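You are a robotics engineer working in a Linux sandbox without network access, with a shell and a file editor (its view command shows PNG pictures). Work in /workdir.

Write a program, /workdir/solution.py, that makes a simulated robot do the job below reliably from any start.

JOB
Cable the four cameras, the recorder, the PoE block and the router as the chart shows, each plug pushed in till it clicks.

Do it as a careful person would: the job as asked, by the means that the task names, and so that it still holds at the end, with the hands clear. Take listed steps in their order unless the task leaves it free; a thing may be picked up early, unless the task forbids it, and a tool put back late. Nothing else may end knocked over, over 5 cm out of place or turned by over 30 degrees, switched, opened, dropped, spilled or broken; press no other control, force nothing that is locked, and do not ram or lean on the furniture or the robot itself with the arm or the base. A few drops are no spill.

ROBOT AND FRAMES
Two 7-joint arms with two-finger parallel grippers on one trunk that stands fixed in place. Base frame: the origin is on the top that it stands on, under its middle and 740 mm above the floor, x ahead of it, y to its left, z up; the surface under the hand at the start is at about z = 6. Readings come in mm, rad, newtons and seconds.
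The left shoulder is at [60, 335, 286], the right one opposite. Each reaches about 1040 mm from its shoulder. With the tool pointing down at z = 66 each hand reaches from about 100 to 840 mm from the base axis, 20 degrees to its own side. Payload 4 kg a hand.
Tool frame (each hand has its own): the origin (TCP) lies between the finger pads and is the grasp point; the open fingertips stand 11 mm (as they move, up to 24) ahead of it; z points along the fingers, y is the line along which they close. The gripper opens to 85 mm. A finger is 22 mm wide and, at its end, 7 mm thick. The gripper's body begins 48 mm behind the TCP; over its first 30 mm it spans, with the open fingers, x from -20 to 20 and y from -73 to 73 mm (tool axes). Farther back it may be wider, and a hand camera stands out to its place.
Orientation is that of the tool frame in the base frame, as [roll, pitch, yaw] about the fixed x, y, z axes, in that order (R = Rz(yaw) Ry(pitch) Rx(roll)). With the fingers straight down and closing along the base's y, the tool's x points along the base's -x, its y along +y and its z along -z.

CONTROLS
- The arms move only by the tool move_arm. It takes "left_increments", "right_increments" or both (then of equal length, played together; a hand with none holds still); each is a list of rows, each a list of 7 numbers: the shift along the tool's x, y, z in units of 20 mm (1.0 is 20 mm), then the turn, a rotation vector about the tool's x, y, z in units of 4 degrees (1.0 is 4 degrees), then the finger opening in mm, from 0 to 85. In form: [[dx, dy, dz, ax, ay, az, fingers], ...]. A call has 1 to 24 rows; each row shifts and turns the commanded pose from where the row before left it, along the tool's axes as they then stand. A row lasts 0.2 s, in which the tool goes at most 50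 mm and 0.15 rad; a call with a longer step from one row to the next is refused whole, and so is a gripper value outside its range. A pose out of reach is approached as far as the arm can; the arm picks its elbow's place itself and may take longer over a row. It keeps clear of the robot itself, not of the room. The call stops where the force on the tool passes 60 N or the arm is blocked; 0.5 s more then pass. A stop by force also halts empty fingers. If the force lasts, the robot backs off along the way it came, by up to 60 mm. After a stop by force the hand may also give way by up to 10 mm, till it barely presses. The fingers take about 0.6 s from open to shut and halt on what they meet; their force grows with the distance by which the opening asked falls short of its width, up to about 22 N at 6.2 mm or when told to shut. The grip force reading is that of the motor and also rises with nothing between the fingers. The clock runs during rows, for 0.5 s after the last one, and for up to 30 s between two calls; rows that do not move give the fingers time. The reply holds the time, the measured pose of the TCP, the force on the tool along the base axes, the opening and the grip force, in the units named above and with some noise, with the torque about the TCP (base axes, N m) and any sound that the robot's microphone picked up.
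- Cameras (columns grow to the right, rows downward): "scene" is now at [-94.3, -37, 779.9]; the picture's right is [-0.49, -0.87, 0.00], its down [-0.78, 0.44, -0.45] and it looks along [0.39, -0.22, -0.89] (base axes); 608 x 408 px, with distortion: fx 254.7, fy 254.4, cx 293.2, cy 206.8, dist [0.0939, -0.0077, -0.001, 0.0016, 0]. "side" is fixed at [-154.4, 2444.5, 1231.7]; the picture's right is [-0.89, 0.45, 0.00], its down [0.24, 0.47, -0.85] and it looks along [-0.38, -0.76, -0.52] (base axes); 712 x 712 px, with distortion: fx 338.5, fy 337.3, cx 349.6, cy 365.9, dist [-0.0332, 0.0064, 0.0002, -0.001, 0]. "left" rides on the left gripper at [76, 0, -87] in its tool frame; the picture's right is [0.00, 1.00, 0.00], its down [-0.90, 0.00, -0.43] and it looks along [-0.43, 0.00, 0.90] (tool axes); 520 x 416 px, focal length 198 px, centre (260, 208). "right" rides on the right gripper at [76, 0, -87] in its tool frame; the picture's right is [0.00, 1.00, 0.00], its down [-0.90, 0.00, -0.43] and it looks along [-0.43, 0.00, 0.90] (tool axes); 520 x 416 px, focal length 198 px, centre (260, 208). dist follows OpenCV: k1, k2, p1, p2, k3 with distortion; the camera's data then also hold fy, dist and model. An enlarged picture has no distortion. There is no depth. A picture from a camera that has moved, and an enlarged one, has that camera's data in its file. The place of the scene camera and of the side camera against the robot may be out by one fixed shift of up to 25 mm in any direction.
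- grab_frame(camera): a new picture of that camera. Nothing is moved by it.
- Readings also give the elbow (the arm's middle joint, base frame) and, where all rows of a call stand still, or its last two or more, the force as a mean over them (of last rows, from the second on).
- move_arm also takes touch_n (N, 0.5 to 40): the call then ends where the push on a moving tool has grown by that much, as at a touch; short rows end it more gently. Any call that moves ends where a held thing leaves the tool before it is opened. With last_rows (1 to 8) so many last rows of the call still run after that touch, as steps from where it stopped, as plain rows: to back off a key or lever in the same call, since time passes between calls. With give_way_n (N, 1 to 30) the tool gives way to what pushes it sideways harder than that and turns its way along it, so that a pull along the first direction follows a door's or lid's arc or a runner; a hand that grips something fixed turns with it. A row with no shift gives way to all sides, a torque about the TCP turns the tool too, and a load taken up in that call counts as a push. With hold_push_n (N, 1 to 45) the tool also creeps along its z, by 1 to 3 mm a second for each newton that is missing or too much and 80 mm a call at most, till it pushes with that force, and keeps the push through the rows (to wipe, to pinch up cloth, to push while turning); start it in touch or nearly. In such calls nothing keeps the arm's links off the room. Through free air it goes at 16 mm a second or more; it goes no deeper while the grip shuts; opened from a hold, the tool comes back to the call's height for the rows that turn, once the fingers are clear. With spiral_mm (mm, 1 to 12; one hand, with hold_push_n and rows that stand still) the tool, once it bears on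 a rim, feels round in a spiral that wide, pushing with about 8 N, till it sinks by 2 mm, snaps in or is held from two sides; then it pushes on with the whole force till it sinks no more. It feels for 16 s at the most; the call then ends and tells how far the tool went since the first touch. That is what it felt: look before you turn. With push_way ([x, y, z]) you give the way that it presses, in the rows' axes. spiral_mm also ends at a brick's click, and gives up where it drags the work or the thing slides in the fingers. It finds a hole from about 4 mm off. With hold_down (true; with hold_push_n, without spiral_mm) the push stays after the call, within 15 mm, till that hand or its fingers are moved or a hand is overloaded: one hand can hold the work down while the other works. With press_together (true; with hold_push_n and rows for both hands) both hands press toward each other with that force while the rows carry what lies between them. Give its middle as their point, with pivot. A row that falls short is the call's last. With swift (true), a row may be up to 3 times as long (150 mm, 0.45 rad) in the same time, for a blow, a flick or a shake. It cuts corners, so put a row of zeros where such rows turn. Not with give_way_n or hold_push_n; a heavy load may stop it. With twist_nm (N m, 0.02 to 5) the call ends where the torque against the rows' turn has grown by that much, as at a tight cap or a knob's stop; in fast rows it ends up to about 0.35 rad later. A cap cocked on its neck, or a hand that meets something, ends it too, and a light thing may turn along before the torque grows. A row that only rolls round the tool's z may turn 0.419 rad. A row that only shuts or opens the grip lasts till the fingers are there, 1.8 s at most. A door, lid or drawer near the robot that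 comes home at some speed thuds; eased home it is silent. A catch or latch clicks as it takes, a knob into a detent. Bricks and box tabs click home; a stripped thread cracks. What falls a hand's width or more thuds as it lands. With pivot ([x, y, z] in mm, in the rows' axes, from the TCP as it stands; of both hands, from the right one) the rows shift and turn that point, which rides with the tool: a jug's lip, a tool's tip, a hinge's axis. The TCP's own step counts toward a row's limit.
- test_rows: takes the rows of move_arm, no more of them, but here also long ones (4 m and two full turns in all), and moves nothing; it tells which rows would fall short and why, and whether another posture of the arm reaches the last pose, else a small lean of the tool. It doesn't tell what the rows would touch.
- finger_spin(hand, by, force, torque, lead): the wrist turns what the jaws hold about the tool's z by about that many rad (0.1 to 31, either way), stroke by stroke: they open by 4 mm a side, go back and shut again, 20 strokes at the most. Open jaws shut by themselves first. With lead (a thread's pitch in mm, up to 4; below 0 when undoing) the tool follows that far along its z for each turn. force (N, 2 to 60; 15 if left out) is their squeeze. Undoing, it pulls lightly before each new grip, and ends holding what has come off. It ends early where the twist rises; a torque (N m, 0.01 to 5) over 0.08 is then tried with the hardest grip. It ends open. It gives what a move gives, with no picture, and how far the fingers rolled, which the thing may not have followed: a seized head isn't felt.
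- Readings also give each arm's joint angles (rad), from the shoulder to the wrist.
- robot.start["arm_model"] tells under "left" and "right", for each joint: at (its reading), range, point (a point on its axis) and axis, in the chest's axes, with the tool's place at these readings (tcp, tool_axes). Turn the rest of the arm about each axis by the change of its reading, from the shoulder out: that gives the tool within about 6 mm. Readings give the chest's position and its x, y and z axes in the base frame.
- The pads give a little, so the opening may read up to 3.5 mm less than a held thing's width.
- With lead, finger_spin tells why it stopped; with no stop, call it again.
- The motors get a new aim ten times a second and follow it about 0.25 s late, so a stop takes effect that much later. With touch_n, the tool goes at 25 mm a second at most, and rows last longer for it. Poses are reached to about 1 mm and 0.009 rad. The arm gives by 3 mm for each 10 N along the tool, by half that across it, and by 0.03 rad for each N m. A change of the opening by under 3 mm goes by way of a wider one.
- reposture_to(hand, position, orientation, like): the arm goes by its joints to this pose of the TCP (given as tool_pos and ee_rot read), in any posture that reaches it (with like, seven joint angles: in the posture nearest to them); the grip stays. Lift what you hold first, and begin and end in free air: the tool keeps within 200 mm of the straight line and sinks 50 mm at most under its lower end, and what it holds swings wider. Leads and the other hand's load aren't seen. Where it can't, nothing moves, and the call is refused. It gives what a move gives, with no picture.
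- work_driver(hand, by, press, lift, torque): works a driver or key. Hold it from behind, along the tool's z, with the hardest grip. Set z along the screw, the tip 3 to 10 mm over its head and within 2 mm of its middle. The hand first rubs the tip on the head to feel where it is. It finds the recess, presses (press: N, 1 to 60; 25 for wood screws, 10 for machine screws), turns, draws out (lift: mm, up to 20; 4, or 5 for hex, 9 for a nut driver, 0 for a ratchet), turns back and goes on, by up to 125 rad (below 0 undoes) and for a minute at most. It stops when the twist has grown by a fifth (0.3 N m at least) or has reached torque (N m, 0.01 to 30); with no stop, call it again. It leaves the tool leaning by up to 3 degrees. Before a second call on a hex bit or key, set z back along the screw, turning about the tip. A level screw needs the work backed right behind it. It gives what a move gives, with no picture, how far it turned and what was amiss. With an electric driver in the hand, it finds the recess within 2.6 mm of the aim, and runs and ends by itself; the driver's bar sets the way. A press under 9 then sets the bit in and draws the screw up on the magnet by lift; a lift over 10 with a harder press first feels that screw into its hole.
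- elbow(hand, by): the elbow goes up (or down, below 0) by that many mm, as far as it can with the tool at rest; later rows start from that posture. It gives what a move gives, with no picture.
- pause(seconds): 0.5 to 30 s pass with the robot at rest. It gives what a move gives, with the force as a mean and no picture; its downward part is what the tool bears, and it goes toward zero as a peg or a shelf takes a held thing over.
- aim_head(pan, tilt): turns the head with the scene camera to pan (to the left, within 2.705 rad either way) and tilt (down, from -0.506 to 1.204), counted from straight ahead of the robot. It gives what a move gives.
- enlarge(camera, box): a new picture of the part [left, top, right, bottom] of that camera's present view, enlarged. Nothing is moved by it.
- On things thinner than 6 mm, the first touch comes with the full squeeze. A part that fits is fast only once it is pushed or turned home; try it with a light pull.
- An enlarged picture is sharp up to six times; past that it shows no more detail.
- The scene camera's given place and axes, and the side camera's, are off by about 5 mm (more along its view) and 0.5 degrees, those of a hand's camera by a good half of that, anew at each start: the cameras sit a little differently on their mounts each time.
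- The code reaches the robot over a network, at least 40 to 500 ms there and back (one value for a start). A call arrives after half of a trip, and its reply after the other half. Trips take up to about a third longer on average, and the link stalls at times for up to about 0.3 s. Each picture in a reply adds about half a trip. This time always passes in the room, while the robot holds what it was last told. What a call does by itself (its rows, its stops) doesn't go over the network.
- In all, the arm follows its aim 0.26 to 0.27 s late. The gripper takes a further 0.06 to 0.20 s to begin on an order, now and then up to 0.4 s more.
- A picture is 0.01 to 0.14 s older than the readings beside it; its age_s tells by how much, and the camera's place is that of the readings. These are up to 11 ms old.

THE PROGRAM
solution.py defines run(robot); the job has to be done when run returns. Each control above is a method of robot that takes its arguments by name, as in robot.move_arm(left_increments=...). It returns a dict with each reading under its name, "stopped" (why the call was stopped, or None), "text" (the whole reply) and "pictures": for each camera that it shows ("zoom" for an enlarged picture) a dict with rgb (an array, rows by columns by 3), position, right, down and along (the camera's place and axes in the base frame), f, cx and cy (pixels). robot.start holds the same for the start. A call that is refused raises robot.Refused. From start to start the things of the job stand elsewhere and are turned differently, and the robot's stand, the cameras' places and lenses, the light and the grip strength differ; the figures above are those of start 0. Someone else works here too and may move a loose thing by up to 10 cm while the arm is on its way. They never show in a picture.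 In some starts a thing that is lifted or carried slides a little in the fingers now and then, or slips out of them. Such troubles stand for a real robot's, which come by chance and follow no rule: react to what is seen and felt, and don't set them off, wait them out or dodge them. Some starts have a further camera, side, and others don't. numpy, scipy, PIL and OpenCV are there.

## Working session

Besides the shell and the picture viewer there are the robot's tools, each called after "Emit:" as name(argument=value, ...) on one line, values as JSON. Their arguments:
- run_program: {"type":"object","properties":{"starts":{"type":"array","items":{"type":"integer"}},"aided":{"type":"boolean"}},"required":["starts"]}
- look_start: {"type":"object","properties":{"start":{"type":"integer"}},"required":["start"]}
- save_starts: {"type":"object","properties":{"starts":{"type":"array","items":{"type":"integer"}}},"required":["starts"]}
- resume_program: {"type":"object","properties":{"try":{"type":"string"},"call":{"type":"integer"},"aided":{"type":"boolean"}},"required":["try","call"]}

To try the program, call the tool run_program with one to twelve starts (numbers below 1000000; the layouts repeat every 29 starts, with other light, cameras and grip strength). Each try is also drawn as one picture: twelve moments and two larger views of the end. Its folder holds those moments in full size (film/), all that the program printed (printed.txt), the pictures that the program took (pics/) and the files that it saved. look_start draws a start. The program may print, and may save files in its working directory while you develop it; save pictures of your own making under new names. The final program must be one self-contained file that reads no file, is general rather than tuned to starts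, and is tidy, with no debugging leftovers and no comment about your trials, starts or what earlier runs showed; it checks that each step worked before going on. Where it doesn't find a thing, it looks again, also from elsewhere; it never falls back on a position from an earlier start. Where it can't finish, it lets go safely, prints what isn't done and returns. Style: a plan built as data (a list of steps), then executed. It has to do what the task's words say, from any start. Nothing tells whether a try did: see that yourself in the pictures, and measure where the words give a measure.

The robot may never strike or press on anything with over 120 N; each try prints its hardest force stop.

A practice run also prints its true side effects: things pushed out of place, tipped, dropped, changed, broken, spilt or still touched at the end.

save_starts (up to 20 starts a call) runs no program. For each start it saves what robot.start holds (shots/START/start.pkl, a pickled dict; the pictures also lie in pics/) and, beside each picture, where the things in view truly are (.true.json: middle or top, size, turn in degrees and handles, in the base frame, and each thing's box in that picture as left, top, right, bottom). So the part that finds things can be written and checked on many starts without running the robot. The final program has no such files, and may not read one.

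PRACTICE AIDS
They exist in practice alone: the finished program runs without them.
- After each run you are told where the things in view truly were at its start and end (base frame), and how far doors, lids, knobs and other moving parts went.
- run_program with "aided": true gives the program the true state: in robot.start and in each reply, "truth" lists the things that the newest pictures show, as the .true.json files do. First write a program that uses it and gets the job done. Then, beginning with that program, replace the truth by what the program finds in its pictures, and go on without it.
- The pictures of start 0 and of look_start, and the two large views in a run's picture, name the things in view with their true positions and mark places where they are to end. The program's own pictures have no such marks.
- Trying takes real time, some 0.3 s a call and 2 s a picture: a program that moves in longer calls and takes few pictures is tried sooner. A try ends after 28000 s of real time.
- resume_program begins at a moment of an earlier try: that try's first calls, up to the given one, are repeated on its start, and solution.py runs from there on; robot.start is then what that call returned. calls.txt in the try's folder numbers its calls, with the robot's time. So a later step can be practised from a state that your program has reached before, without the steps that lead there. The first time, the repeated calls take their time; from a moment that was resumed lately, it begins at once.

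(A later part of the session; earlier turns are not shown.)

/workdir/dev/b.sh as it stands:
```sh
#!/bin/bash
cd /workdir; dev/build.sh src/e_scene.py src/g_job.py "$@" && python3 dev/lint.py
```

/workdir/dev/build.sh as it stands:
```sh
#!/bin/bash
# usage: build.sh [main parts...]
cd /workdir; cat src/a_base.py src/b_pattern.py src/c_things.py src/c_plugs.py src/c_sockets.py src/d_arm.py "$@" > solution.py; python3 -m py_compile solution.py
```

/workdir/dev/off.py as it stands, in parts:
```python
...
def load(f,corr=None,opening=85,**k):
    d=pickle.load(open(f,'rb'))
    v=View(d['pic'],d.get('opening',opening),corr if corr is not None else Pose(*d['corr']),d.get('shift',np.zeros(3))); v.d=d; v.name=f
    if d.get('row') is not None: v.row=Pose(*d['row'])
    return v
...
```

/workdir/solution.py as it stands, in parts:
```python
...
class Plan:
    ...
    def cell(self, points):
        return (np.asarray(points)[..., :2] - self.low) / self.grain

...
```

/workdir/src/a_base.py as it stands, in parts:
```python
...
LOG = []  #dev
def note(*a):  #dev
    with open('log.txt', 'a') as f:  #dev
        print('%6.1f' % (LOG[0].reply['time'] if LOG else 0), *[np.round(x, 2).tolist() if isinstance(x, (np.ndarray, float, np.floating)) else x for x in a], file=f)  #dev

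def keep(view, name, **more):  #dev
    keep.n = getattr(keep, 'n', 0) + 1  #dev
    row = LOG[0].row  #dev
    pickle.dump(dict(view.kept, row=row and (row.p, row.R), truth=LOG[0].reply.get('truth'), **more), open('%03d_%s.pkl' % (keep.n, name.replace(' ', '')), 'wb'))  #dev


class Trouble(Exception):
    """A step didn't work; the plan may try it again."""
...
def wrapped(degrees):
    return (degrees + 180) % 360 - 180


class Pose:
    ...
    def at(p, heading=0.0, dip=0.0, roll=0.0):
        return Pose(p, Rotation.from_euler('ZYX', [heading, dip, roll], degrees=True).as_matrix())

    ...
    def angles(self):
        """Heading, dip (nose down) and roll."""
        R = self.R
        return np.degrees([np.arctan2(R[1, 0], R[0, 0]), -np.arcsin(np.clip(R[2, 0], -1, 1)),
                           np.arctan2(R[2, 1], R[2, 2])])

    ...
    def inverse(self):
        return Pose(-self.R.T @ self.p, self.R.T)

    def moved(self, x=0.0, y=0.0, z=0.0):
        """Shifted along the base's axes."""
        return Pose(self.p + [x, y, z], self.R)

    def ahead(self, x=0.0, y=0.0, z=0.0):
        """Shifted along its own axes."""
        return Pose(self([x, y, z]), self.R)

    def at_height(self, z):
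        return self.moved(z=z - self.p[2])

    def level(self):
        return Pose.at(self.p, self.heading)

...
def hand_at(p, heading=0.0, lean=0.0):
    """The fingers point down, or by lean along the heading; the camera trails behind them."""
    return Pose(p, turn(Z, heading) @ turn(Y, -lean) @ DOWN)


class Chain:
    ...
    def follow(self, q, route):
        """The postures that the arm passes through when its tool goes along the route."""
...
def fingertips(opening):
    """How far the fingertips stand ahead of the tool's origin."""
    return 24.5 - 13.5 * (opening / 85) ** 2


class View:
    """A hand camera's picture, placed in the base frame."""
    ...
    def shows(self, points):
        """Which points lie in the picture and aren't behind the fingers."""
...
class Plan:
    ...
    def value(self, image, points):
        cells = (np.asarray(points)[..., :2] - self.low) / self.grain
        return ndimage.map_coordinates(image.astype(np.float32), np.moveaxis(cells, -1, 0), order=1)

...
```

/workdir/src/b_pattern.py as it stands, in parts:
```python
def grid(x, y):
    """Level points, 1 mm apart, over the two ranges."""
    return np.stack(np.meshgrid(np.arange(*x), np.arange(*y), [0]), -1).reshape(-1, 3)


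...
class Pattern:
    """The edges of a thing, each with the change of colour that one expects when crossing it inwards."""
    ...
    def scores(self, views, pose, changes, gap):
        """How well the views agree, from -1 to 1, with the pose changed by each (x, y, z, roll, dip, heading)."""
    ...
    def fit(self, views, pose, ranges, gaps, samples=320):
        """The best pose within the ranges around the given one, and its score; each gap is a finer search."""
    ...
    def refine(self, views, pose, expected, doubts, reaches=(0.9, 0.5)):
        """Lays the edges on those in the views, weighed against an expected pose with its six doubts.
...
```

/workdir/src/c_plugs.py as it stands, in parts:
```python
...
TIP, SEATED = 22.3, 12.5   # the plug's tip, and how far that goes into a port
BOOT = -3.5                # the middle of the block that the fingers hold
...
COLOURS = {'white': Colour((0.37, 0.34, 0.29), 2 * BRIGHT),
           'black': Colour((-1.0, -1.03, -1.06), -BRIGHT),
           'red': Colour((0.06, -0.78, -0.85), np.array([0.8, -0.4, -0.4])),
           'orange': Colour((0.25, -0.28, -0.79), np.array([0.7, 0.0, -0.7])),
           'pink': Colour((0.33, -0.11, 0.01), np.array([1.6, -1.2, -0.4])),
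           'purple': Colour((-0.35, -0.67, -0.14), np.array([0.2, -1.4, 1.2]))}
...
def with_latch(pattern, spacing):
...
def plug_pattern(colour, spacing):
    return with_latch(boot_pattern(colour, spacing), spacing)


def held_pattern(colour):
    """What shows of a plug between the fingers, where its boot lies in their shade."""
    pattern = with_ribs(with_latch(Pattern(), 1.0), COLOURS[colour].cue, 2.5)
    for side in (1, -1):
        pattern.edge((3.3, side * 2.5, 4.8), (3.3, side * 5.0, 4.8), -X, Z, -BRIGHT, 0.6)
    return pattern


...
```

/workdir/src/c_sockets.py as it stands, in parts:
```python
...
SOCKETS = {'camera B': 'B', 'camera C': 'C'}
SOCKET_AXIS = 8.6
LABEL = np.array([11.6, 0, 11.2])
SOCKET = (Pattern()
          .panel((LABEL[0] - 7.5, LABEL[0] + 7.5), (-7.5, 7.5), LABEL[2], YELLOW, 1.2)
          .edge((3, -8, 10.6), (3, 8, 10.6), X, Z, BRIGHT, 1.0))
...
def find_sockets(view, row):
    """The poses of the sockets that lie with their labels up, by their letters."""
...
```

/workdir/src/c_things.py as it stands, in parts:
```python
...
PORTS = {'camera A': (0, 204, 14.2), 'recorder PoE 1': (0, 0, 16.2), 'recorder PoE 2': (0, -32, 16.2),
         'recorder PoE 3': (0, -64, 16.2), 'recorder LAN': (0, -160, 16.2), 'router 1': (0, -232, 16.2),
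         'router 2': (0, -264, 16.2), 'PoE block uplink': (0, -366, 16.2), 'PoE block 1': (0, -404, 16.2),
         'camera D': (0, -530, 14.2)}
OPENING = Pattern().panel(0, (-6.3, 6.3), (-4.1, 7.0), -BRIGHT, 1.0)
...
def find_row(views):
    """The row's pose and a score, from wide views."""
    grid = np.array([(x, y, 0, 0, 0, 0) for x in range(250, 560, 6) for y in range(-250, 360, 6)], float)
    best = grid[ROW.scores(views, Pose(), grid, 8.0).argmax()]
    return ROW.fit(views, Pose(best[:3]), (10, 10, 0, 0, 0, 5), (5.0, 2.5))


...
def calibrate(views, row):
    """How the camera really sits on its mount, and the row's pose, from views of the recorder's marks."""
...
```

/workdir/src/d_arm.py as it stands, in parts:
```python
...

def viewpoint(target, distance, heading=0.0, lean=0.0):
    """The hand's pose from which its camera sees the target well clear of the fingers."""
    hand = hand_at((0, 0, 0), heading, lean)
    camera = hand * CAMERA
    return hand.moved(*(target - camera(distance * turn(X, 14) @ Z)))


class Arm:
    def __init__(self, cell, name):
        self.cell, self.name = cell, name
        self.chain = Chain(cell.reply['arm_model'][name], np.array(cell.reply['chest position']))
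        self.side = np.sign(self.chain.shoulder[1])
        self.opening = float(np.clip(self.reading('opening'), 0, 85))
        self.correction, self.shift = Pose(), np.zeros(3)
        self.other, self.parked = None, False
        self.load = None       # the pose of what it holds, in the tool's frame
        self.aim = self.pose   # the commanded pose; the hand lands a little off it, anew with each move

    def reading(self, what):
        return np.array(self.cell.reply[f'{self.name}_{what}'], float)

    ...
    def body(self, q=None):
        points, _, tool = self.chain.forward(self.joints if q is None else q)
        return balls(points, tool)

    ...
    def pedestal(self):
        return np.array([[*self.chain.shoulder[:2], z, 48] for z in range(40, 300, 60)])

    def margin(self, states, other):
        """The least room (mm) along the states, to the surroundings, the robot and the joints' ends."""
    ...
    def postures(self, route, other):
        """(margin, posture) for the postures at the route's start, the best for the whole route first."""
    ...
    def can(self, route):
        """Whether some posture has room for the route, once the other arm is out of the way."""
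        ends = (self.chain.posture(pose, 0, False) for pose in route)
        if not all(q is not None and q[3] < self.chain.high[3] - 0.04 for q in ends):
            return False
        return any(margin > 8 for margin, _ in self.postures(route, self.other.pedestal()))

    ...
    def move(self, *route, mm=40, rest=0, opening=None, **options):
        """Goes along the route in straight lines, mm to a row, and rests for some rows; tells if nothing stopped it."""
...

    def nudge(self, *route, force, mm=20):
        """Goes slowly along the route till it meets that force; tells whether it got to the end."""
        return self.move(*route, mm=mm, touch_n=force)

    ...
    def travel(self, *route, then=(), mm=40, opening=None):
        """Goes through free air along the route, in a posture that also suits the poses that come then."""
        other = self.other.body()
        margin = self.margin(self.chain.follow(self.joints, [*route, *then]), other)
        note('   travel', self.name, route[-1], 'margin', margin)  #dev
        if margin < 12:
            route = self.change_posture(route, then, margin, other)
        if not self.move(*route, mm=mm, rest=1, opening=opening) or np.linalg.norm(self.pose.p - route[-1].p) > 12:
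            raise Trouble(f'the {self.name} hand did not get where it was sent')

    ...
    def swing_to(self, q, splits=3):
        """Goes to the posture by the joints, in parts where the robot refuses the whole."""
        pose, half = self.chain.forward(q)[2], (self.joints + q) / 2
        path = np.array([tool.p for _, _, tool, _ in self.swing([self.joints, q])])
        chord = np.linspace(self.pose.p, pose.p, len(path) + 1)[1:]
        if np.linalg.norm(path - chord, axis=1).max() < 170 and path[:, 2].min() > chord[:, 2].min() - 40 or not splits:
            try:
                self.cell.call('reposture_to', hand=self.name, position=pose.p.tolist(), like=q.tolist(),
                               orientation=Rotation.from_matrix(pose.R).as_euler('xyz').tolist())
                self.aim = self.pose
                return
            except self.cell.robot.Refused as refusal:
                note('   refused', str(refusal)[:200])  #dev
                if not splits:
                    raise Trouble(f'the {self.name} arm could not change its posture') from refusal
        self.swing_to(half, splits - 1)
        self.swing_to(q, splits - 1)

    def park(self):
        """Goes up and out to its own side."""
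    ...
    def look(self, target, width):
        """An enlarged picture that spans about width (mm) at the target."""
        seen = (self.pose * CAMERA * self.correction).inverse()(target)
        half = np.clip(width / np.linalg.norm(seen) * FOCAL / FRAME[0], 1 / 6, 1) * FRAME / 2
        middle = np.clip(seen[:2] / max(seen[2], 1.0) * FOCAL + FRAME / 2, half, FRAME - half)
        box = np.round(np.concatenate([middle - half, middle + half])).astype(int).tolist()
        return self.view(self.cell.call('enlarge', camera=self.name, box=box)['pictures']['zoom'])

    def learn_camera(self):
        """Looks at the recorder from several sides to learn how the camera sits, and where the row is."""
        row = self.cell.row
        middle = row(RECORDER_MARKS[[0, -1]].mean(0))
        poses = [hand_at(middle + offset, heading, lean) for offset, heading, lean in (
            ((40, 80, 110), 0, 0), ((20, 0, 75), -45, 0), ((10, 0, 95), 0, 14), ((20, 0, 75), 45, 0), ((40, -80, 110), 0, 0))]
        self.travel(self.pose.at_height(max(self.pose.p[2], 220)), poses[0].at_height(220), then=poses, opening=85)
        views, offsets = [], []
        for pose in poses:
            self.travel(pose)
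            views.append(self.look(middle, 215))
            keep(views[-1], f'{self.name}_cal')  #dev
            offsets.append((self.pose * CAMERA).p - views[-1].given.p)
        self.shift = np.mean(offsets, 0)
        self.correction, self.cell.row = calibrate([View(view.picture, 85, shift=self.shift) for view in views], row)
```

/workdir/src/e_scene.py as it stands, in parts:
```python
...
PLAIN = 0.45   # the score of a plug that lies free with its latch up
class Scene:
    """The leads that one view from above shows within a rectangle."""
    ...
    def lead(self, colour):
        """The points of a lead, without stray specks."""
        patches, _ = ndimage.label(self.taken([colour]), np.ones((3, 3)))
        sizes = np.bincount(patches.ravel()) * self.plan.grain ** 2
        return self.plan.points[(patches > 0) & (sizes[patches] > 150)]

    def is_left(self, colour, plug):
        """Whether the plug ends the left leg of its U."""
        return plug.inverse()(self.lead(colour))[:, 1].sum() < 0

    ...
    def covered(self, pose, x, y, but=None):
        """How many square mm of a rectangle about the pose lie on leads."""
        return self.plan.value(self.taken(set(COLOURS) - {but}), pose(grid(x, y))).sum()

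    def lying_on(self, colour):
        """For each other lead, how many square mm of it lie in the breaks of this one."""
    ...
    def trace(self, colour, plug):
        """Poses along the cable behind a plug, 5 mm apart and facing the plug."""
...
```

View /workdir/v/a.png

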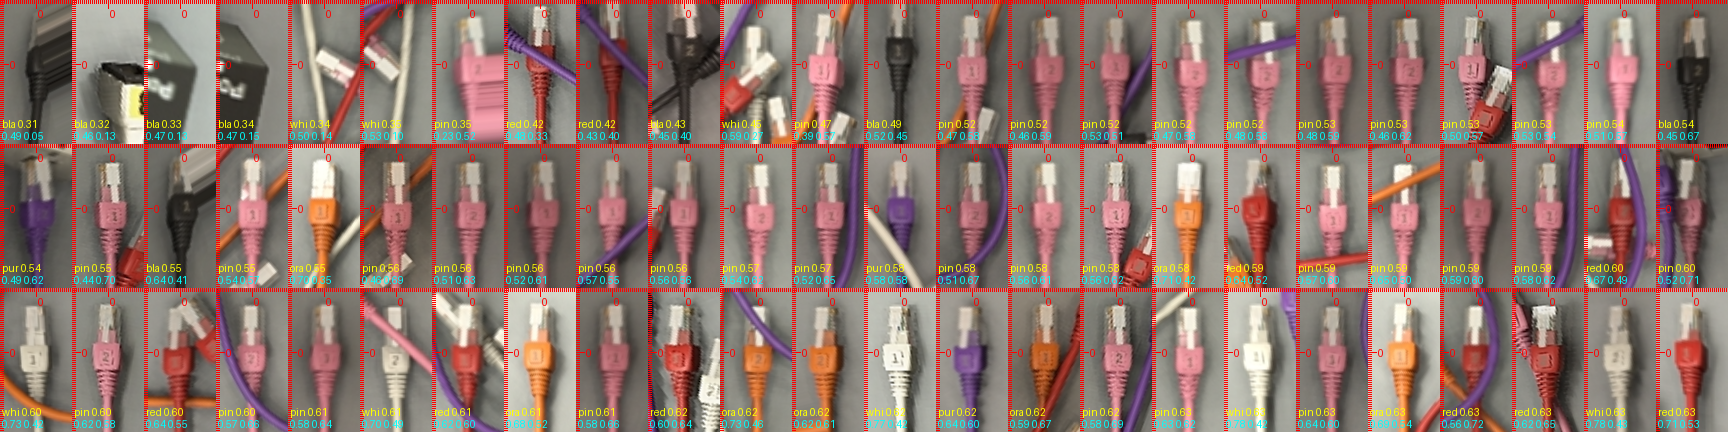

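```bash
cd /workdir && cp src/g_job.py dev/g_job_old.txt && sed -i 's/^PLAIN = 0.45 .*/PLAIN = 0.4   # a lower score may not be a plug at all/' src/e_scene.py && cat > src/f_holds.py <<'E'


# ---------------------------------------------------------------- holding things

Grip = namedtuple('Grip', 'hold opening width')   # the hand's pose in the thing's frame, and the fingers before and after

HOLDER_LEAN, JOIN_LEAN = -32, 27   # the hands that join a socket and a plug lean away from each other
LOW, OVER_CABLES = 0.8, 5.5        # heights of the fingertips over the bench


def tips_at(point, lean, width):
    """The hand's pose when its fingers, shut on that width, end over the point and reach down to it."""
    return hand_at(point, 0, lean).moved(z=11 * abs(np.sin(np.radians(lean)))).ahead(z=-fingertips(width))


def plug_hold(lean):
    """The hand's pose in a plug's frame: as low as the bench allows, and just clear of a port's face."""
    front = min(3.5 + max(lean, 0) / 10, 7.5 + 29 * np.tan(np.radians(lean)))
    return tips_at((front - 11 * np.cos(np.radians(lean)), 0, LOW - 5), lean, 13)


def socket_hold(lean):
    """The hand's pose in a socket's frame; all leans share the spot on which the pads press."""
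    return hand_at((14, 0, 17 - SOCKET_AXIS), 0, lean).ahead(z=6.5 - fingertips(21))


def lean_of(load):
    return np.degrees(np.arctan2(load.R[2, 0], -load.R[0, 0]))


def lying(plug):
    """A plug's pose as it is gripped: level, and on the bench unless it plainly lies on something."""
    return plug.level().at_height(plug.p[2] if plug.p[2] > 7 else 5)


def boot_grip(scene, plug, colour, lean):
    """A grip on the plug's boot, or None if something lies on it or leaves the fingers no room."""
    plug, hold = lying(plug), plug_hold(lean)
    if scene.covered(plug, (-17, 2), (-5, 6), but=colour) > 20:
        return None
    x = hold([0, 0, fingertips(13)])[0] + np.array([-12.5, 12.5])
    for opening in (28, 23, 19):
        lane = opening / 2 + 8
        if scene.covered(plug, x, (9, lane)) + scene.covered(plug, x, (1 - lane, -8)) < 8:
            return Grip(hold, opening, 13)
    if lean == 0 or plug.p[2] > 9:
        return Grip(hold.moved(z=max(0, OVER_CABLES - LOW + 5 - plug.p[2])), 19, 13)
    return None


def cable_grip(scene, plug, colour, lean):
    """A grip on the cable behind the plug, where it lies most free."""
    def crowding(entry):
        index, place = entry
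        return index + scene.covered(place, (-14, 15), (-16, 17), but=colour)

    places = scene.trace(colour, plug)[2:]
    if not places:
        return None
    _, place = min(enumerate(places), key=crowding)
    return Grip(lying(plug).inverse() * place.at_height(0) * tips_at((0, 0, LOW), lean, 5), 16, 5)


def take(arm, thing, grip, shut=0):
    """Comes down on a thing and shuts the fingers on it."""
    hand = thing * grip.hold
    arm.nudge(hand.moved(z=30), hand.moved(z=14), force=5, opening=grip.opening)
    if not arm.nudge(hand, force=3, mm=2.5):
        note('touched', arm.pose.p - hand.p)  #dev
        arm.move(arm.pose.moved(z=1.2))
    short = arm.pose.p[2] - hand.p[2]
    tips = thing.inverse()(arm.pose([0, 0, fingertips(grip.width)]))[2]
    if short > 2 and tips > {5: -2, 13: 1.3, 21: 5}[grip.width]:
        raise Trouble("something lay in the fingers' way")
    width = arm.grip(shut, 5)
    note('take', arm.name, width, arm.pose.p - hand.p, arm.reading('contact_force'))  #dev
    if not -2.5 < width - grip.width < 2.5:
        raise Trouble('the fingers did not shut on the thing as they should')
    arm.load = arm.pose.inverse() * thing


def see_held(arm, colour):
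    """Measures how the plug sits in the fingers, and makes sure that it can go into a port like that."""
    pattern, lean = held_pattern(colour), lean_of(arm.load)
    expected = arm.pose * Pose(arm.load.p * (1, 0, 1), hand_at((0, 0, 0), 0, lean).R.T)
    view = arm.look(expected([8, 0, 0]), 85)
    keep(view, 'held_' + colour, load=(arm.load.p, arm.load.R))  #dev
    pose, score = pattern.fit([view], expected, (7, 1.5, 2, 0, 12, 3), (1.2, 0.6))
    pose, share = pattern.refine([view], pose, expected, (3, 1, 1.5, 1, 8, 2))
    front = (pose.inverse() * arm.pose)([[-11, 0, fingertips(13)], [-11, 0, fingertips(13) - 30]])[:, 0].max()
    note('held', colour, expected.inverse() * pose, score, share, 'front', front)  #dev
    if share < 0.35 or front > TIP - SEATED - 0.7 or not 11 < arm.reading('opening') < 15.5:
        raise Trouble(f'the {colour} plug does not sit well in the fingers')
    arm.load = arm.pose.inverse() * pose
    return view


def put_down(arm, height):
    """Lowers what the hand holds until it rests; gives the height at which it does."""
    def lowered(z):
        return arm.aim.moved(z=min(0, z - (arm.pose * arm.load).p[2]))

    if arm.nudge(lowered(height + 14), force=5):
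        arm.nudge(lowered(height - 1), force=2.5, mm=2.5)
    return (arm.pose * arm.load).p[2]


def let_go(arm):
    arm.grip(min(85, max(arm.opening, arm.reading('opening') + 9)))
    arm.load = None
    arm.nudge(arm.aim.moved(x=-1, z=45), force=8)


# ---------------------------------------------------------------- pushing a plug in

def tip_in(arm, port):
    return (port.inverse() * arm.pose * arm.load)(TIP * X)


def tip_to(arm, port, depth, y=0.0, z=0.0):
    return port.ahead(depth - TIP, y, z) * arm.load.inverse()


def poke(arm, port, y, z):
    """Pushes the plug lightly against that spot of the port; tells whether it went in and locked."""
    clicks, tip = arm.cell.clicks, tip_in(arm, port)
    clear = min(tip[0], 0) - 2.5
    arm.nudge(tip_to(arm, port, clear, *tip[1:]), tip_to(arm, port, clear, y, z), tip_to(arm, port, SEATED + 4, y, z),
              force=7, mm=1.5)
    note('poke', np.array([y, z]), tip_in(arm, port), arm.reading('contact_force'), arm.cell.clicks - clicks)  #dev
    if not 11 < arm.reading('opening') < 15.5:
        raise Trouble('the plug slipped from the fingers')
    if tip_in(arm, port)[0] > 4 and arm.cell.clicks == clicks:
        arm.nudge(tip_to(arm, port, SEATED + 6, y, z), force=13, mm=1.5)
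        note('harder', tip_in(arm, port), arm.reading('contact_force'), arm.cell.clicks - clicks)  #dev
    depth = tip_in(arm, port)[0]
    if arm.cell.clicks > clicks and depth > SEATED - 4:
        return True
    if depth > 4 and not arm.nudge(tip_to(arm, port, depth - 8, y, z), force=8, mm=1):
        note('holds', tip_in(arm, port), arm.reading('contact_force'), arm.cell.clicks - clicks)  #dev
        arm.nudge(tip_to(arm, port, depth, y, z), force=12, mm=1.5)
        return depth > SEATED - 2.5
    return False


def push_in(arm, sight):
    """Tries the spots where the hole most likely is, till the plug clicks; sight() looks and gives the port's pose."""
    steps = np.arange(-4, 4.1, 0.2)
    y, z = np.meshgrid(steps, steps, indexing='ij')
    likely, untried = (1 + (y / 1.0) ** 2 + (z / 1.6) ** 2) ** -2.5, np.ones_like(y)
    for _ in range(4):
        port = sight()
        for _ in range(7):
            best = ndimage.gaussian_filter(likely * untried, 2.5).argmax()
            if poke(arm, port, y.flat[best], z.flat[best]):
                return
            _, hit_y, hit_z = tip_in(arm, port)
            untried *= 1 - 0.92 * np.exp(-((y - hit_y) / 0.65) ** 4 - ((z - hit_z) / 0.65) ** 4)
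        untried **= 0.6
        arm.nudge(tip_to(arm, port, -10), force=8, mm=4)
    raise Trouble('the plug did not click')
E
cat > src/g_job.py <<'E'


# ---------------------------------------------------------------- the job

# The chart: each lead's colour and its two ports, the left one first.
CHART = {'white': ('camera A', 'recorder PoE 1'),
         'red': ('camera B', 'recorder PoE 2'),
         'orange': ('camera C', 'recorder PoE 3'),
         'black': ('recorder LAN', 'router 1'),
         'purple': ('router 2', 'PoE block uplink'),
         'pink': ('PoE block 1', 'camera D')}

Step = namedtuple('Step', 'colour port')
Lead = namedtuple('Lead', 'boots points under')   # as it lies, in the row's frame; under: how much of each lead lies on it

TILES = (-430, -160, 110)                       # three views along the row show the whole bench
SOCKET_PLACE = (8, 87, SOCKET_AXIS)             # where a socket is held, as far forward as its cable reaches
STANDBY = Pose.at((-150, -30, 75), dip=20)      # where its plug waits meanwhile


def place_of(port):
    return np.array(PORTS.get(port, SOCKET_PLACE), float)


def carried(start, goal, swing, height):
    """A plug's way from the bench, turning by swing, and down to the goal."""
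    return [Pose.at(start.p + (goal.p - start.p) * u, start.heading + swing * u, goal.angles[1] * u).at_height(height)
            for u in np.linspace(0, 1, 2 + int(abs(swing) / 60))] + [goal]


def looks_at(plug, lean):
    """The hand's poses for a look from above and one from behind."""
    return [hand_at(plug.level()([55, 0, 0]), plug.heading, min(lean, 0)).at_height(128),
            (plug.level() * plug_hold(lean)).moved(z=45)]


def hindrance(colour, lead, other_colour, other):
    """How much it hinders to plug a lead in while the other one still lies loose."""
    left, right = (place_of(port)[1] for port in CHART[colour])
    around = np.linspace(0, np.pi, 60)
    depth = np.sqrt(180 ** 2 - (0.6 * (left - right)) ** 2)
    loop = np.column_stack([-depth * np.sqrt(np.abs(np.sin(around))), right + (left - right) * np.cos(around / 2) ** 2])

    def nearness(points, reach):
        return np.clip(2 - np.linalg.norm(loop[:, None] - points[:, :2], axis=2).min(0) / reach, 0, 1)

    return (3 * nearness(other.boots, 18).sum() + nearness(other.points[::20], 8).max(initial=0)
            + min(lead.under[other_colour] / 12, 4))


class Cell:
    """The robot, and what it last reported."""

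    def __init__(self, robot):
        self.robot, self.reply, self.row, self.clicks = robot, robot.start, None, 0
        LOG[:] = [self]  #dev
        self.left, self.right = Arm(self, 'left'), Arm(self, 'right')
        self.left.other, self.right.other = self.right, self.left

    def call(self, control, **arguments):
        try:
            reply = getattr(self.robot, control)(**arguments)
        except self.robot.Refused as refusal:
            note('   refused', str(refusal)[:200])  #dev
            raise Trouble(f'the robot refused {control}') from refusal
        self.n = getattr(self, "n", 0) + 1  #dev
        if control != 'enlarge':
            self.reply = reply
        if reply.get('heard') not in (None, 'snap'): note('   HEARD', reply.get('heard'))  #dev
        self.clicks += 'snap' in str(reply.get('heard'))
        return reply


class Job:
    def __init__(self, robot):
        self.cell = Cell(robot)
        self.seated = set()   # the ports that have their plugs
        self.last_seen = {}   # colour: where along the row its loose plugs last lay

    @property
    def row(self):
        return self.cell.row

    def port(self, name):
        return self.row * Pose(place_of(name))

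    def anchor(self, colour):
        """The port that one end of the lead is in already, if any."""
        return next((self.port(end) for end in CHART[colour] if end in self.seated), None)

    def arms_for(self, y):
        """Both arms, the one that suits that y better first."""
        return sorted((self.cell.left, self.cell.right), key=lambda arm: arm.side * (100 - y) + 100 * arm.parked)

    # ------------------------------------------------------------ getting to know the bench

    def learn(self):
        arms = self.cell.left, self.cell.right
        for heading in (0, 25, -25):
            self.cell.row, score = find_row([arm.look(arm.pose([0, 0, 200]), 2000) for arm in arms])
            note('row', self.row, score)  #dev
            try:
                for arm in arms:
                    if arm.row is None:
                        arm.other.park()
                        arm.learn_camera()
                return
            except Trouble as trouble:
                note('TROUBLE', trouble)  #dev
                for arm in arms:
                    arm.travel(arm.pose.at_height(350), hand_at((450, 200 * arm.side - 50, 350), heading))
        raise Trouble('the recorder was not found')

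    def survey(self, y):
        """Looks down on the bench in front of the row, about that y along it."""
        middle = self.row([-130, np.clip(y, TILES[0], TILES[-1]), 0])
        arm = self.arms_for(middle[1])[0]
        arm.other.park()
        arm.travel(arm.pose.at_height(max(arm.pose.p[2], 150)), hand_at(middle + (45, 0, 290)), opening=85)
        view = arm.look(middle, 500)
        keep(view, 'survey')  #dev
        return Scene(view, self.row, middle[:2] - (190, 250), middle[:2] + (190, 250), 1.0)

    def loose_plugs(self, scene, colour):
        """(score, pose) for the lead's loose plugs."""
        ports = [self.port(end).inverse() for end in CHART[colour] if end in self.seated and end in PORTS]
        return [(score, plug) for score, plug in scene.plugs(colour) if score > 0.5 or not any(
            (np.abs(port(plug(BOOT * X))[:2]) < (45, 9)).all() for port in ports)][:2 - (self.anchor(colour) is not None)]

    def find_plug(self, colour, port):
        """The scene, and the loose plug in it that is to go into the port."""
        left, y, choices = port == CHART[colour][0], self.last_seen.get(colour, 0), []
        for centre in [y, *sorted(TILES, key=lambda tile: abs(tile - y))]:
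            scene = self.survey(centre)
            plugs = self.loose_plugs(scene, colour)
            note('plugs', colour, [(round(score, 2), self.row.inverse() * plug) for score, plug in plugs])  #dev
            if len(plugs) == 2 and plugs[1][0] > PLAIN:
                choices.append((1, scene, max((plug for _, plug in plugs), key=lambda plug: plug.p[1] * (left - 0.5))))
            for score, plug in plugs:
                fits = self.anchor(colour) is not None or scene.is_left(colour, plug) == left
                choices.append((score if fits else min(score, PLAIN - 0.05), scene, plug))
            if any(score > PLAIN for score, _, _ in choices):
                break
        if not choices:
            raise Trouble(f'no loose {colour} plug was found')
        _, scene, plug = max(choices, key=lambda choice: choice[0])
        self.last_seen[colour] = self.row.inverse()(plug.p)[1]
        return scene, plug

    # ------------------------------------------------------------ fetching a plug

    def swing(self, plug, colour, port):
        """How far the plug is to turn on its way, so that its lead ends without a loop."""
        heading, anchor = wrapped(plug.heading - self.row.heading), self.anchor(colour)
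        if anchor is None:
            return -heading
        bent = 90 if plug.p[1] > anchor.p[1] else 270
        return (0 if port == CHART[colour][0] else 360) - (bent + wrapped(heading - bent))

    def way_to(self, plug, colour, port):
        goal = self.row * STANDBY if port in SOCKETS else self.port(port).ahead(-TIP - 10)
        return carried(plug, goal, self.swing(plug, colour, port), 110 if self.anchor(colour) is None else 70)

    def whole_way(self, plug, colour, port):
        """All the poses that a plug takes, from the bench into the port."""
        return [lying(plug), *self.way_to(plug, colour, port), self.port(port).ahead(SEATED - TIP)]

    def choose(self, plug, colour, port):
        """An arm and a lean with which the plug can be picked up and taken into the port, or None."""
        way = self.whole_way(plug, colour, port)
        choices = [(self.cell.right, JOIN_LEAN)] if port in SOCKETS else [
            (arm, lean) for lean in (0, -10, 12, -17) for arm in self.arms_for((plug.p[1] + way[-1].p[1]) / 2)]
        return next(((arm, lean) for arm, lean in choices
                     if arm.can([*looks_at(plug, lean), *(pose * plug_hold(lean) for pose in way)])), None)

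    def reach(self, plug):
        """An arm and a lean with which the plug can at least be picked up."""
        for lean, arm in itertools.product((0, -12, 15, -25, 28), self.arms_for(plug.p[1])):
            if arm.can([*looks_at(plug, lean), lying(plug) * plug_hold(lean)]):
                return arm, lean
        raise Trouble('no hand reaches the plug')

    def inspect(self, arm, plug, colour, lean, way):
        """Looks closely at a plug; gives the scene around it, its pose, and whether its latch is up."""
        above, behind = looks_at(plug, lean)
        arm.other.park()
        arm.travel(arm.pose.at_height(max(arm.pose.p[2], 150)), above.at_height(150), above, opening=28,
                   then=[behind, *(pose * plug_hold(lean) for pose in way)])
        middle = plug([-20, 0, 0])
        views = [arm.look(middle, 210)]
        keep(views[0], 'above_' + colour, guess=(plug.p, plug.R))  #dev
        scene = Scene(views[0], self.row, middle[:2] - 85, middle[:2] + 85, 0.5)
        near = [pose for _, pose in self.loose_plugs(scene, colour) if np.linalg.norm(pose.p - plug.p) < 25
                and abs(wrapped(pose.heading - plug.heading)) < 30]
        if not near:
            raise Trouble(f'the {colour} plug is no longer where it was seen')
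        arm.move(looks_at(near[0], lean)[1], rest=1)
        views.append(arm.look(near[0].p, 90))
        keep(views[1], 'behind_' + colour, guess=(near[0].p, near[0].R))  #dev
        pattern = plug_pattern(colour, 1.2)
        plug, score = pattern.fit(views, near[0].moved(z=3), (5, 4, 6, 15, 15, 8), (1.5, 0.7))
        plug, share = pattern.refine(views, plug, plug, (5, 5, 5, 10, 10, 10))
        latch = with_latch(Pattern(), 1.2).scores(views, plug, np.zeros((1, 6)), 0.7)[0]
        note('inspect', colour, self.row.inverse() * plug, score, share, latch)  #dev
        return scene, plug, latch > 0.25

    def fetch(self, colour, port):
        """Picks up a plug, latch up, and brings it near the port; gives the arm that holds it."""
        hemmed_in = False
        for _ in range(5):
            wide, plug = self.find_plug(colour, port)
            choice = self.choose(plug, colour, port)
            arm, lean = choice or self.reach(plug)
            note('choice', arm.name, lean, bool(choice), 'swing', self.swing(plug, colour, port))  #dev
            way = self.whole_way(plug, colour, port) if choice else [lying(plug)]
            scene, plug, upright = self.inspect(arm, plug, colour, lean, way)
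            by_boot = upright and not hemmed_in
            grip = boot_grip(scene, plug, colour, lean)
            note('grip', grip and grip.opening, by_boot)  #dev
            try:
                if choice and by_boot and grip:
                    take(arm, lying(plug), grip)
                    break
                self.relay(arm, wide, scene, plug, colour, port, by_boot)
                hemmed_in = False
            except Trouble as trouble:
                note('TROUBLE', trouble)  #dev
                self.recover()
                hemmed_in = not hemmed_in
        else:
            raise Trouble(f'the {colour} plug could not be picked up')
        if not arm.nudge(arm.aim.moved(z=25), force=9):
            raise Trouble(f'the {colour} plug is caught')
        see_held(arm, colour)
        if port in SOCKETS and lean_of(arm.load) < JOIN_LEAN - 6:
            raise Trouble(f'the {colour} plug has turned in the fingers')
        self.carry(arm, self.way_to(lying(plug), colour, port))
        self.last_seen[colour] = place_of(port)[1]
        return arm

    def carry(self, arm, way):
        """Takes what the hand holds along the way, pulling only lightly."""
        if not arm.nudge(*(pose * arm.load.inverse() for pose in way), force=9):
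            raise Trouble('the lead was caught on its way')

    def relay(self, arm, wide, scene, plug, colour, port, by_boot):
        """Moves a plug to a clear place, from which it can be taken into its port."""
        start = lying(plug)
        grips = (grip(scene, plug, colour, lean) for grip in (boot_grip, cable_grip)[not by_boot:] for lean in (0, -12, 15, -25, 28))
        grip = next((grip for grip in grips if grip and arm.can([start.moved(z=45) * grip.hold, start * grip.hold])), None)
        if grip is None:
            raise Trouble(f'the {colour} lead offers no grip')
        drawn = start.moved(z=4).ahead(-40) if grip.width < 13 else start
        for spot in self.clear_spots(wide, plug, colour, port):
            way = carried(drawn, spot.moved(z=15), wrapped(spot.heading - start.heading), 60)
            route = [pose * grip.hold for pose in (start.moved(z=45), start, drawn, *way, spot)]
            if arm.can(route) and self.choose(spot, colour, port):
                break
        else:
            raise Trouble(f'there is no clear place for the {colour} plug')
        note('RELAY', grip.opening, grip.width, 'to', self.row.inverse() * spot)  #dev
        arm.travel(route[0], then=route[1:])
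        take(arm, start, grip)
        self.carry(arm, [start.moved(z=4), drawn.at_height(start.p[2] + 4), *way])
        put_down(arm, 5.5)
        let_go(arm)
        self.last_seen[colour] = self.row.inverse()(spot.p)[1]

    def clear_spots(self, scene, plug, colour, port):
        """Poses at which a plug would lie free, the best for its way to the port first."""
        room = ndimage.distance_transform_edt(~scene.taken(set(COLOURS) - {colour}) & scene.open) * scene.plan.grain
        goal, swing, anchor = self.port(port).ahead(-75), self.swing(plug, colour, port), self.anchor(colour)
        points = scene.plan.points[::12, ::12].reshape(-1, 3)
        points = points[np.abs(self.row.inverse()(points)[:, 0] + 120) < 75]
        if anchor is not None:
            points = points[np.abs(np.linalg.norm(points - anchor([-60, 0, 0]), axis=1) - 140) < 90]
        spots = []
        for part in (1, 0.7, 0.4):
            facing = Pose.at((0, 0, 0), plug.heading + np.clip(swing * part, -130, 130))
            clear = scene.plan.value(room, points[:, None] + facing(np.outer([-30, -18, -5, 8], X))).min(1)
            worth = np.minimum(clear, 28) - np.linalg.norm(points - goal.p, axis=1) / 20 + 4 * part
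            spots += [(value, facing.moved(*point)) for value, point in zip(worth, points)]
        chosen = []
        for _, spot in sorted(spots, key=lambda entry: -entry[0]):
            if all(np.linalg.norm(spot.p - other.p) + abs(wrapped(spot.heading - other.heading)) > 50 for other in chosen):
                chosen.append(spot)
                yield spot
                if len(chosen) == 25:
                    return

    # ------------------------------------------------------------ the ports of the devices

    def plug_in(self, colour, name):
        arm = self.fetch(colour, name)

        def sight():
            port = arm.row * Pose(PORTS[name])
            arm.move(tip_to(arm, port, -10))
            seen, score = OPENING.fit([see_held(arm, colour)], port, (0, 2.5, 2.5, 0, 0, 0), (1.0, 0.6))
            note('opening', port.inverse() * seen, score)  #dev
            return seen if score > 0.4 else port

        push_in(arm, sight)
        self.seated.add(name)
        let_go(arm)

    # ------------------------------------------------------------ the loose sockets

    def find_socket(self, name):
        """A view of the socket, its pose, and the other socket's if that shows."""
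        arm = self.cell.left
        for x, y, heading in ((95, 90, 0), (60, 130, -25), (60, 60, 25)):
            arm.travel(arm.pose.at_height(max(arm.pose.p[2], 190)), hand_at(self.row([x, y, 190]), heading), opening=85)
            view = arm.look(self.row([80, 90, 20]), 300)
            keep(view, 'sockets')  #dev
            sockets = find_sockets(view, self.row)
            if SOCKETS[name] in sockets:
                return view, sockets.pop(SOCKETS[name]), next(iter(sockets.values()), None)
        raise Trouble(f'the socket of {name} was not found')

    def socket_places(self, name, other):
        """The places to hold a socket at, those clear of the other socket and its plug first."""
        ys = (70, 87, 102)[::1 if SOCKETS[name] == 'C' else -1]
        places = [self.row * Pose((SOCKET_PLACE[0], y, SOCKET_AXIS)) for y in ys]
        if other is not None:
            behind = -45 if self.seated & set(SOCKETS) else 0
            taken, own = other(grid((behind, 60), (0, 1))), grid((-20, 30), (0, 1))
            places.sort(key=lambda place: -min(30, np.linalg.norm(place(own)[:, None] - taken, axis=2).min()))
        return places

    def take_socket(self, name):
        """Grips a socket, not too hard, and lifts it; gives the places to take it to."""
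        arm = self.cell.left
        view, socket, other = self.find_socket(name)
        places = self.socket_places(name, other)
        way = [socket.moved(z=45), socket, socket.moved(z=35), places[0].moved(z=30), places[0]]
        routes = {lean: [*(pose * socket_hold(lean) for pose in way), places[0] * socket_hold(HOLDER_LEAN + 6)]
                  for lean in (10, 0, 20, 28)}
        lean = next((lean for lean, route in routes.items() if arm.can(route)), 10)
        arm.travel(routes[lean][0].at_height(150), routes[lean][0], then=routes[lean][1:], opening=34)
        views = [view, arm.look(socket(LABEL), 90)]
        keep(views[1], 'socket')  #dev
        socket, score = SOCKET.fit(views, socket, (6, 4, 8, 15, 15, 10), (1.5, 0.8))
        note('socket near', self.row.inverse() * socket, score, 'lean', lean)  #dev
        if score < 0.4:
            raise Trouble(f'the socket of {name} is no longer where it was seen')
        socket = socket.level().at_height(socket.p[2] if socket.p[2] > SOCKET_AXIS + 2 else SOCKET_AXIS)
        take(arm, socket, Grip(socket_hold(lean), 32, 21), shut=17.5)
        arm.load = Pose(arm.load.p * (1, 0, 1), socket_hold(lean).R.T)
        self.carry(arm, [socket.moved(z=35)])
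        return places

    def draw_forward(self, arm, place):
        """Draws the held socket over the place, giving its cable slack where that catches."""
        for _ in range(3):
            if arm.nudge(place.moved(z=30) * arm.load.inverse(), force=7):
                return
            arm.nudge(arm.pose.moved(x=35, z=10), force=10)
        raise Trouble("the socket's cable is caught")

    def hold_socket(self, name):
        """Holds a socket on the bench, facing forward, with the hand leaning out of the plug's way; gives its pose."""
        arm = self.cell.left
        for place in self.take_socket(name):
            self.draw_forward(arm, place)
            height = put_down(arm, SOCKET_AXIS)
            note('landed', self.row.inverse() * arm.pose * arm.load, arm.reading('contact_force'))  #dev
            if height < SOCKET_AXIS + 3:
                break
            arm.nudge(arm.aim.moved(z=25), force=8)
        else:
            raise Trouble(f'the socket of {name} found no flat place')
        socket = arm.aim * arm.load
        leans = np.linspace(lean_of(arm.load), HOLDER_LEAN, 7)[1:]
        if not arm.nudge(*(socket * socket_hold(lean) for lean in leans), force=12, mm=12):
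            raise Trouble(f'the hand could not lean over the socket of {name}')
        note('leant', arm.reading('contact_force'))  #dev
        arm.nudge(arm.aim.moved(z=-7), force=4.5, mm=1)
        note('pressed', socket.inverse() * arm.pose * socket_hold(HOLDER_LEAN).inverse(), arm.reading('contact_force'))  #dev
        arm.load = arm.pose.inverse() * socket.at_height(SOCKET_AXIS)
        arm.grip(0)
        self.see_socket(arm)

    def see_socket(self, holder):
        """Measures how the socket lies in the holder's fingers; gives the view."""
        expected = (holder.pose * holder.load).level().at_height(SOCKET_AXIS)
        view = holder.look(expected([-5, 0, 5]), 85)
        keep(view, 'holder', load=(holder.load.p, holder.load.R))  #dev
        socket, score = SOCKET.fit([view], expected, (9, 2, 0, 0, 0, 4), (1.5, 0.7))
        socket, share = SOCKET.refine([view], socket, socket, (3, 3, 0.01, 0.01, 0.01, 2))
        front = (socket.inverse() * holder.pose)([11, 0, fingertips(21)])[0]
        note('socket held', expected.inverse() * socket, score, share, 'front', front)  #dev
        if score < 0.4 or front < -2.5 or not 18.5 < holder.reading('opening') < 23.5:
            raise Trouble('the socket does not sit well in the fingers')
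        holder.load = holder.pose.inverse() * socket
        return view

    def join(self, colour, name):
        """Pushes a plug into a loose socket that the other hand holds."""
        arm, holder = self.fetch(colour, name), self.cell.left
        for tries_left in (2, 1, 0):
            try:
                self.hold_socket(name)
                break
            except Trouble as trouble:
                note('TROUBLE', trouble)  #dev
                if not tries_left:
                    raise
                self.free(holder)
        socket = holder.pose * holder.load
        self.carry(arm, [socket.ahead(-TIP - 45, 0, 30), socket.ahead(-TIP - 10)])

        def sight():
            arm.move(tip_to(arm, holder.pose * holder.load, -8))
            see_held(arm, colour)
            view, plug = self.see_socket(holder), arm.pose * arm.load
            latch = with_latch(Pattern(), 1.0)
            seen, score = latch.fit([view], plug, (4, 4, 0, 0, 0, 0), (1.2, 0.6))
            seen, share = latch.refine([view], seen, seen, (3, 3, 0.01, 0.01, 0.01, 0.5))
            note('plug from holder', plug.inverse() * seen, score, share)  #dev
            return (holder.pose * holder.load).moved(*(plug(TIP * X) - seen(TIP * X)) * (score > 0.3))

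        push_in(arm, sight)
        self.seated.add(name)
        self.free(holder, joined=True)
        if not set(SOCKETS) <= self.seated:
            aside = (52 if self.row.inverse()(socket.p)[1] < 90 else 125) - self.row.inverse()(socket.p)[1]
            arm.nudge(arm.aim.moved(z=12), arm.aim.moved(x=4, y=aside, z=12), force=7)
            put_down(arm, SOCKET_AXIS)
        let_go(arm)

    # ------------------------------------------------------------ getting clear

    def free(self, arm, joined=False):
        """Puts down what a hand holds, and lifts the hand clear."""
        if arm.load is not None and not joined:
            thing = self.row.inverse() * arm.pose * arm.load
            if arm.reading('opening') < 17:
                arm.nudge(arm.pose.moved(x=min(0, -60 - thing.p[0])), force=6)
            put_down(arm, 5.5)
        if arm.pose.p[2] < 100 or arm.load is not None:
            arm.grip(min(85, max(arm.opening, arm.reading('opening') + 9)))
            arm.load = None
            back = arm.aim.ahead(z=-30)
            arm.nudge(back, back.moved(z=30), force=8)

    def recover(self):
        for arm in (self.cell.right, self.cell.left):
            self.free(arm)

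    # ------------------------------------------------------------ the plan

    def see_leads(self):
        """How each lead lies, from the view that shows it best."""
        leads, ranks = {}, {}
        for y in TILES:
            scene = self.survey(y)
            for colour in CHART:
                boots = [plug(BOOT * X) for score, plug in scene.plugs(colour)[:2] if score > PLAIN]
                if boots:
                    boots = self.row.inverse()(boots)
                    rank = len(boots), -abs(boots[:, 1].mean() - y)
                    if rank > ranks.get(colour, (0, 0)):
                        ranks[colour], self.last_seen[colour] = rank, boots[:, 1].mean()
                        leads[colour] = Lead(boots, self.row.inverse()(scene.lead(colour)), scene.lying_on(colour))
        return leads

    def make_plan(self):
        """The steps: the leads in the order that hinders least, and of each first the end that moves away from the other."""
        leads = self.see_leads()
        cost = {(a, b): hindrance(a, leads[a], b, leads[b]) for a, b in itertools.permutations(leads, 2)}
        cost['red', 'orange'] = 100   # camera C's cable may lie on camera B's
        note('costs', {k: round(float(v), 1) for k, v in cost.items() if v > 0.2}, self.last_seen)  #dev
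        order = min(itertools.permutations(('orange', 'white', 'red', 'black', 'pink', 'purple')),
                    key=lambda order: sum(cost.get(pair, 0) for pair in itertools.combinations(order, 2)))
        steps = []
        for colour in order:
            leftwards = np.mean([place_of(port)[1] for port in CHART[colour]]) > self.last_seen.get(colour, 0)
            steps += [Step(colour, port) for port in CHART[colour][::1 if leftwards else -1]]
        return steps

    def execute(self, step):
        for _ in range(3):
            if step.port in self.seated:
                return
            note('STEP', *step, 'call', getattr(self.cell, 'n', 0))  #dev
            try:
                (self.join if step.port in SOCKETS else self.plug_in)(*step)
                self.last_seen[step.colour] += -110 if step.port == CHART[step.colour][0] else 110
            except Trouble as trouble:
                note('TROUBLE', trouble)  #dev
                self.recover()


def run(robot):
    job = Job(robot)
    steps = [Step(colour, port) for colour, ports in CHART.items() for port in ports]
    try:
        job.learn()
        steps = job.make_plan()
        note('PLAN', steps)  #dev
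        for step in steps * 1:
            job.execute(step)
        for y in TILES: job.survey(y)  #dev
    except Trouble as trouble:
        print(trouble)
    for arm in (job.cell.left, job.cell.right):
        try:
            job.free(arm)
            arm.park()
        except Trouble as trouble:
            print(trouble)
    missing = [f'{step.colour} to {step.port}' for step in steps if step.port not in job.seated]
    print('not done: ' + ', '.join(missing) if missing else 'all plugs are in')
E
python3 - <<'E'
s=open('/workdir/src/d_arm.py').read()
i=s.index("def viewpoint("); j=s.index("class Arm:")
s=s[:i]+s[j:]
s=s.replace("""        self.load = None       # the pose of what it holds, in the tool's frame
""","""        self.row = None        # the row's pose by this arm's readings
        self.load = None       # the pose of what it holds, in the tool's frame
""")
s=s.replace("""        self.correction, self.cell.row = calibrate([View(view.picture, 85, shift=self.shift) for view in views], row)""",
"""        self.correction, self.row = calibrate([View(view.picture, 85, shift=self.shift) for view in views], row)
        self.cell.row = self.row""")
s=s.replace("""    def nudge(self, *route, force, mm=20):""","""    def nudge(self, *route, force, mm=20, opening=None):""")
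s=s.replace("return self.move(*route, mm=mm, touch_n=force)","return self.move(*route, mm=mm, opening=opening, touch_n=force)")
s=s.replace("""        return any(margin > 8 for margin, _ in self.postures(route, self.other.pedestal()))""",
"""        other = self.other.body() if self.other.parked else self.other.pedestal()
        return any(margin > 8 for margin, _ in self.postures(route, other))""")
s=s.replace("""        if margin < 12:
            route = self.change""","""        if margin < np.clip(self.margin(self.chain.follow(self.joints, [self.pose]), other) - 3, -5, 12):
            route = self.change""")
s=s.replace("""            except self.cell.robot.Refused as refusal:
                note('   refused', str(refusal)[:200])  #dev
                if not splits:
                    raise Trouble(f'the {self.name} arm could not change its posture') from refusal""","""            except Trouble:
                if not splits:
                    raise""")
open('/workdir/src/d_arm.py','w').write(s)
E
sed -i 's#src/e_scene.py src/g_job.py#src/e_scene.py src/f_holds.py src/g_job.py#' dev/b.sh; dev/b.sh
```

```text
undefined set()
unused defs set()
unknown self/arm attrs set()
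unused globals set()
```

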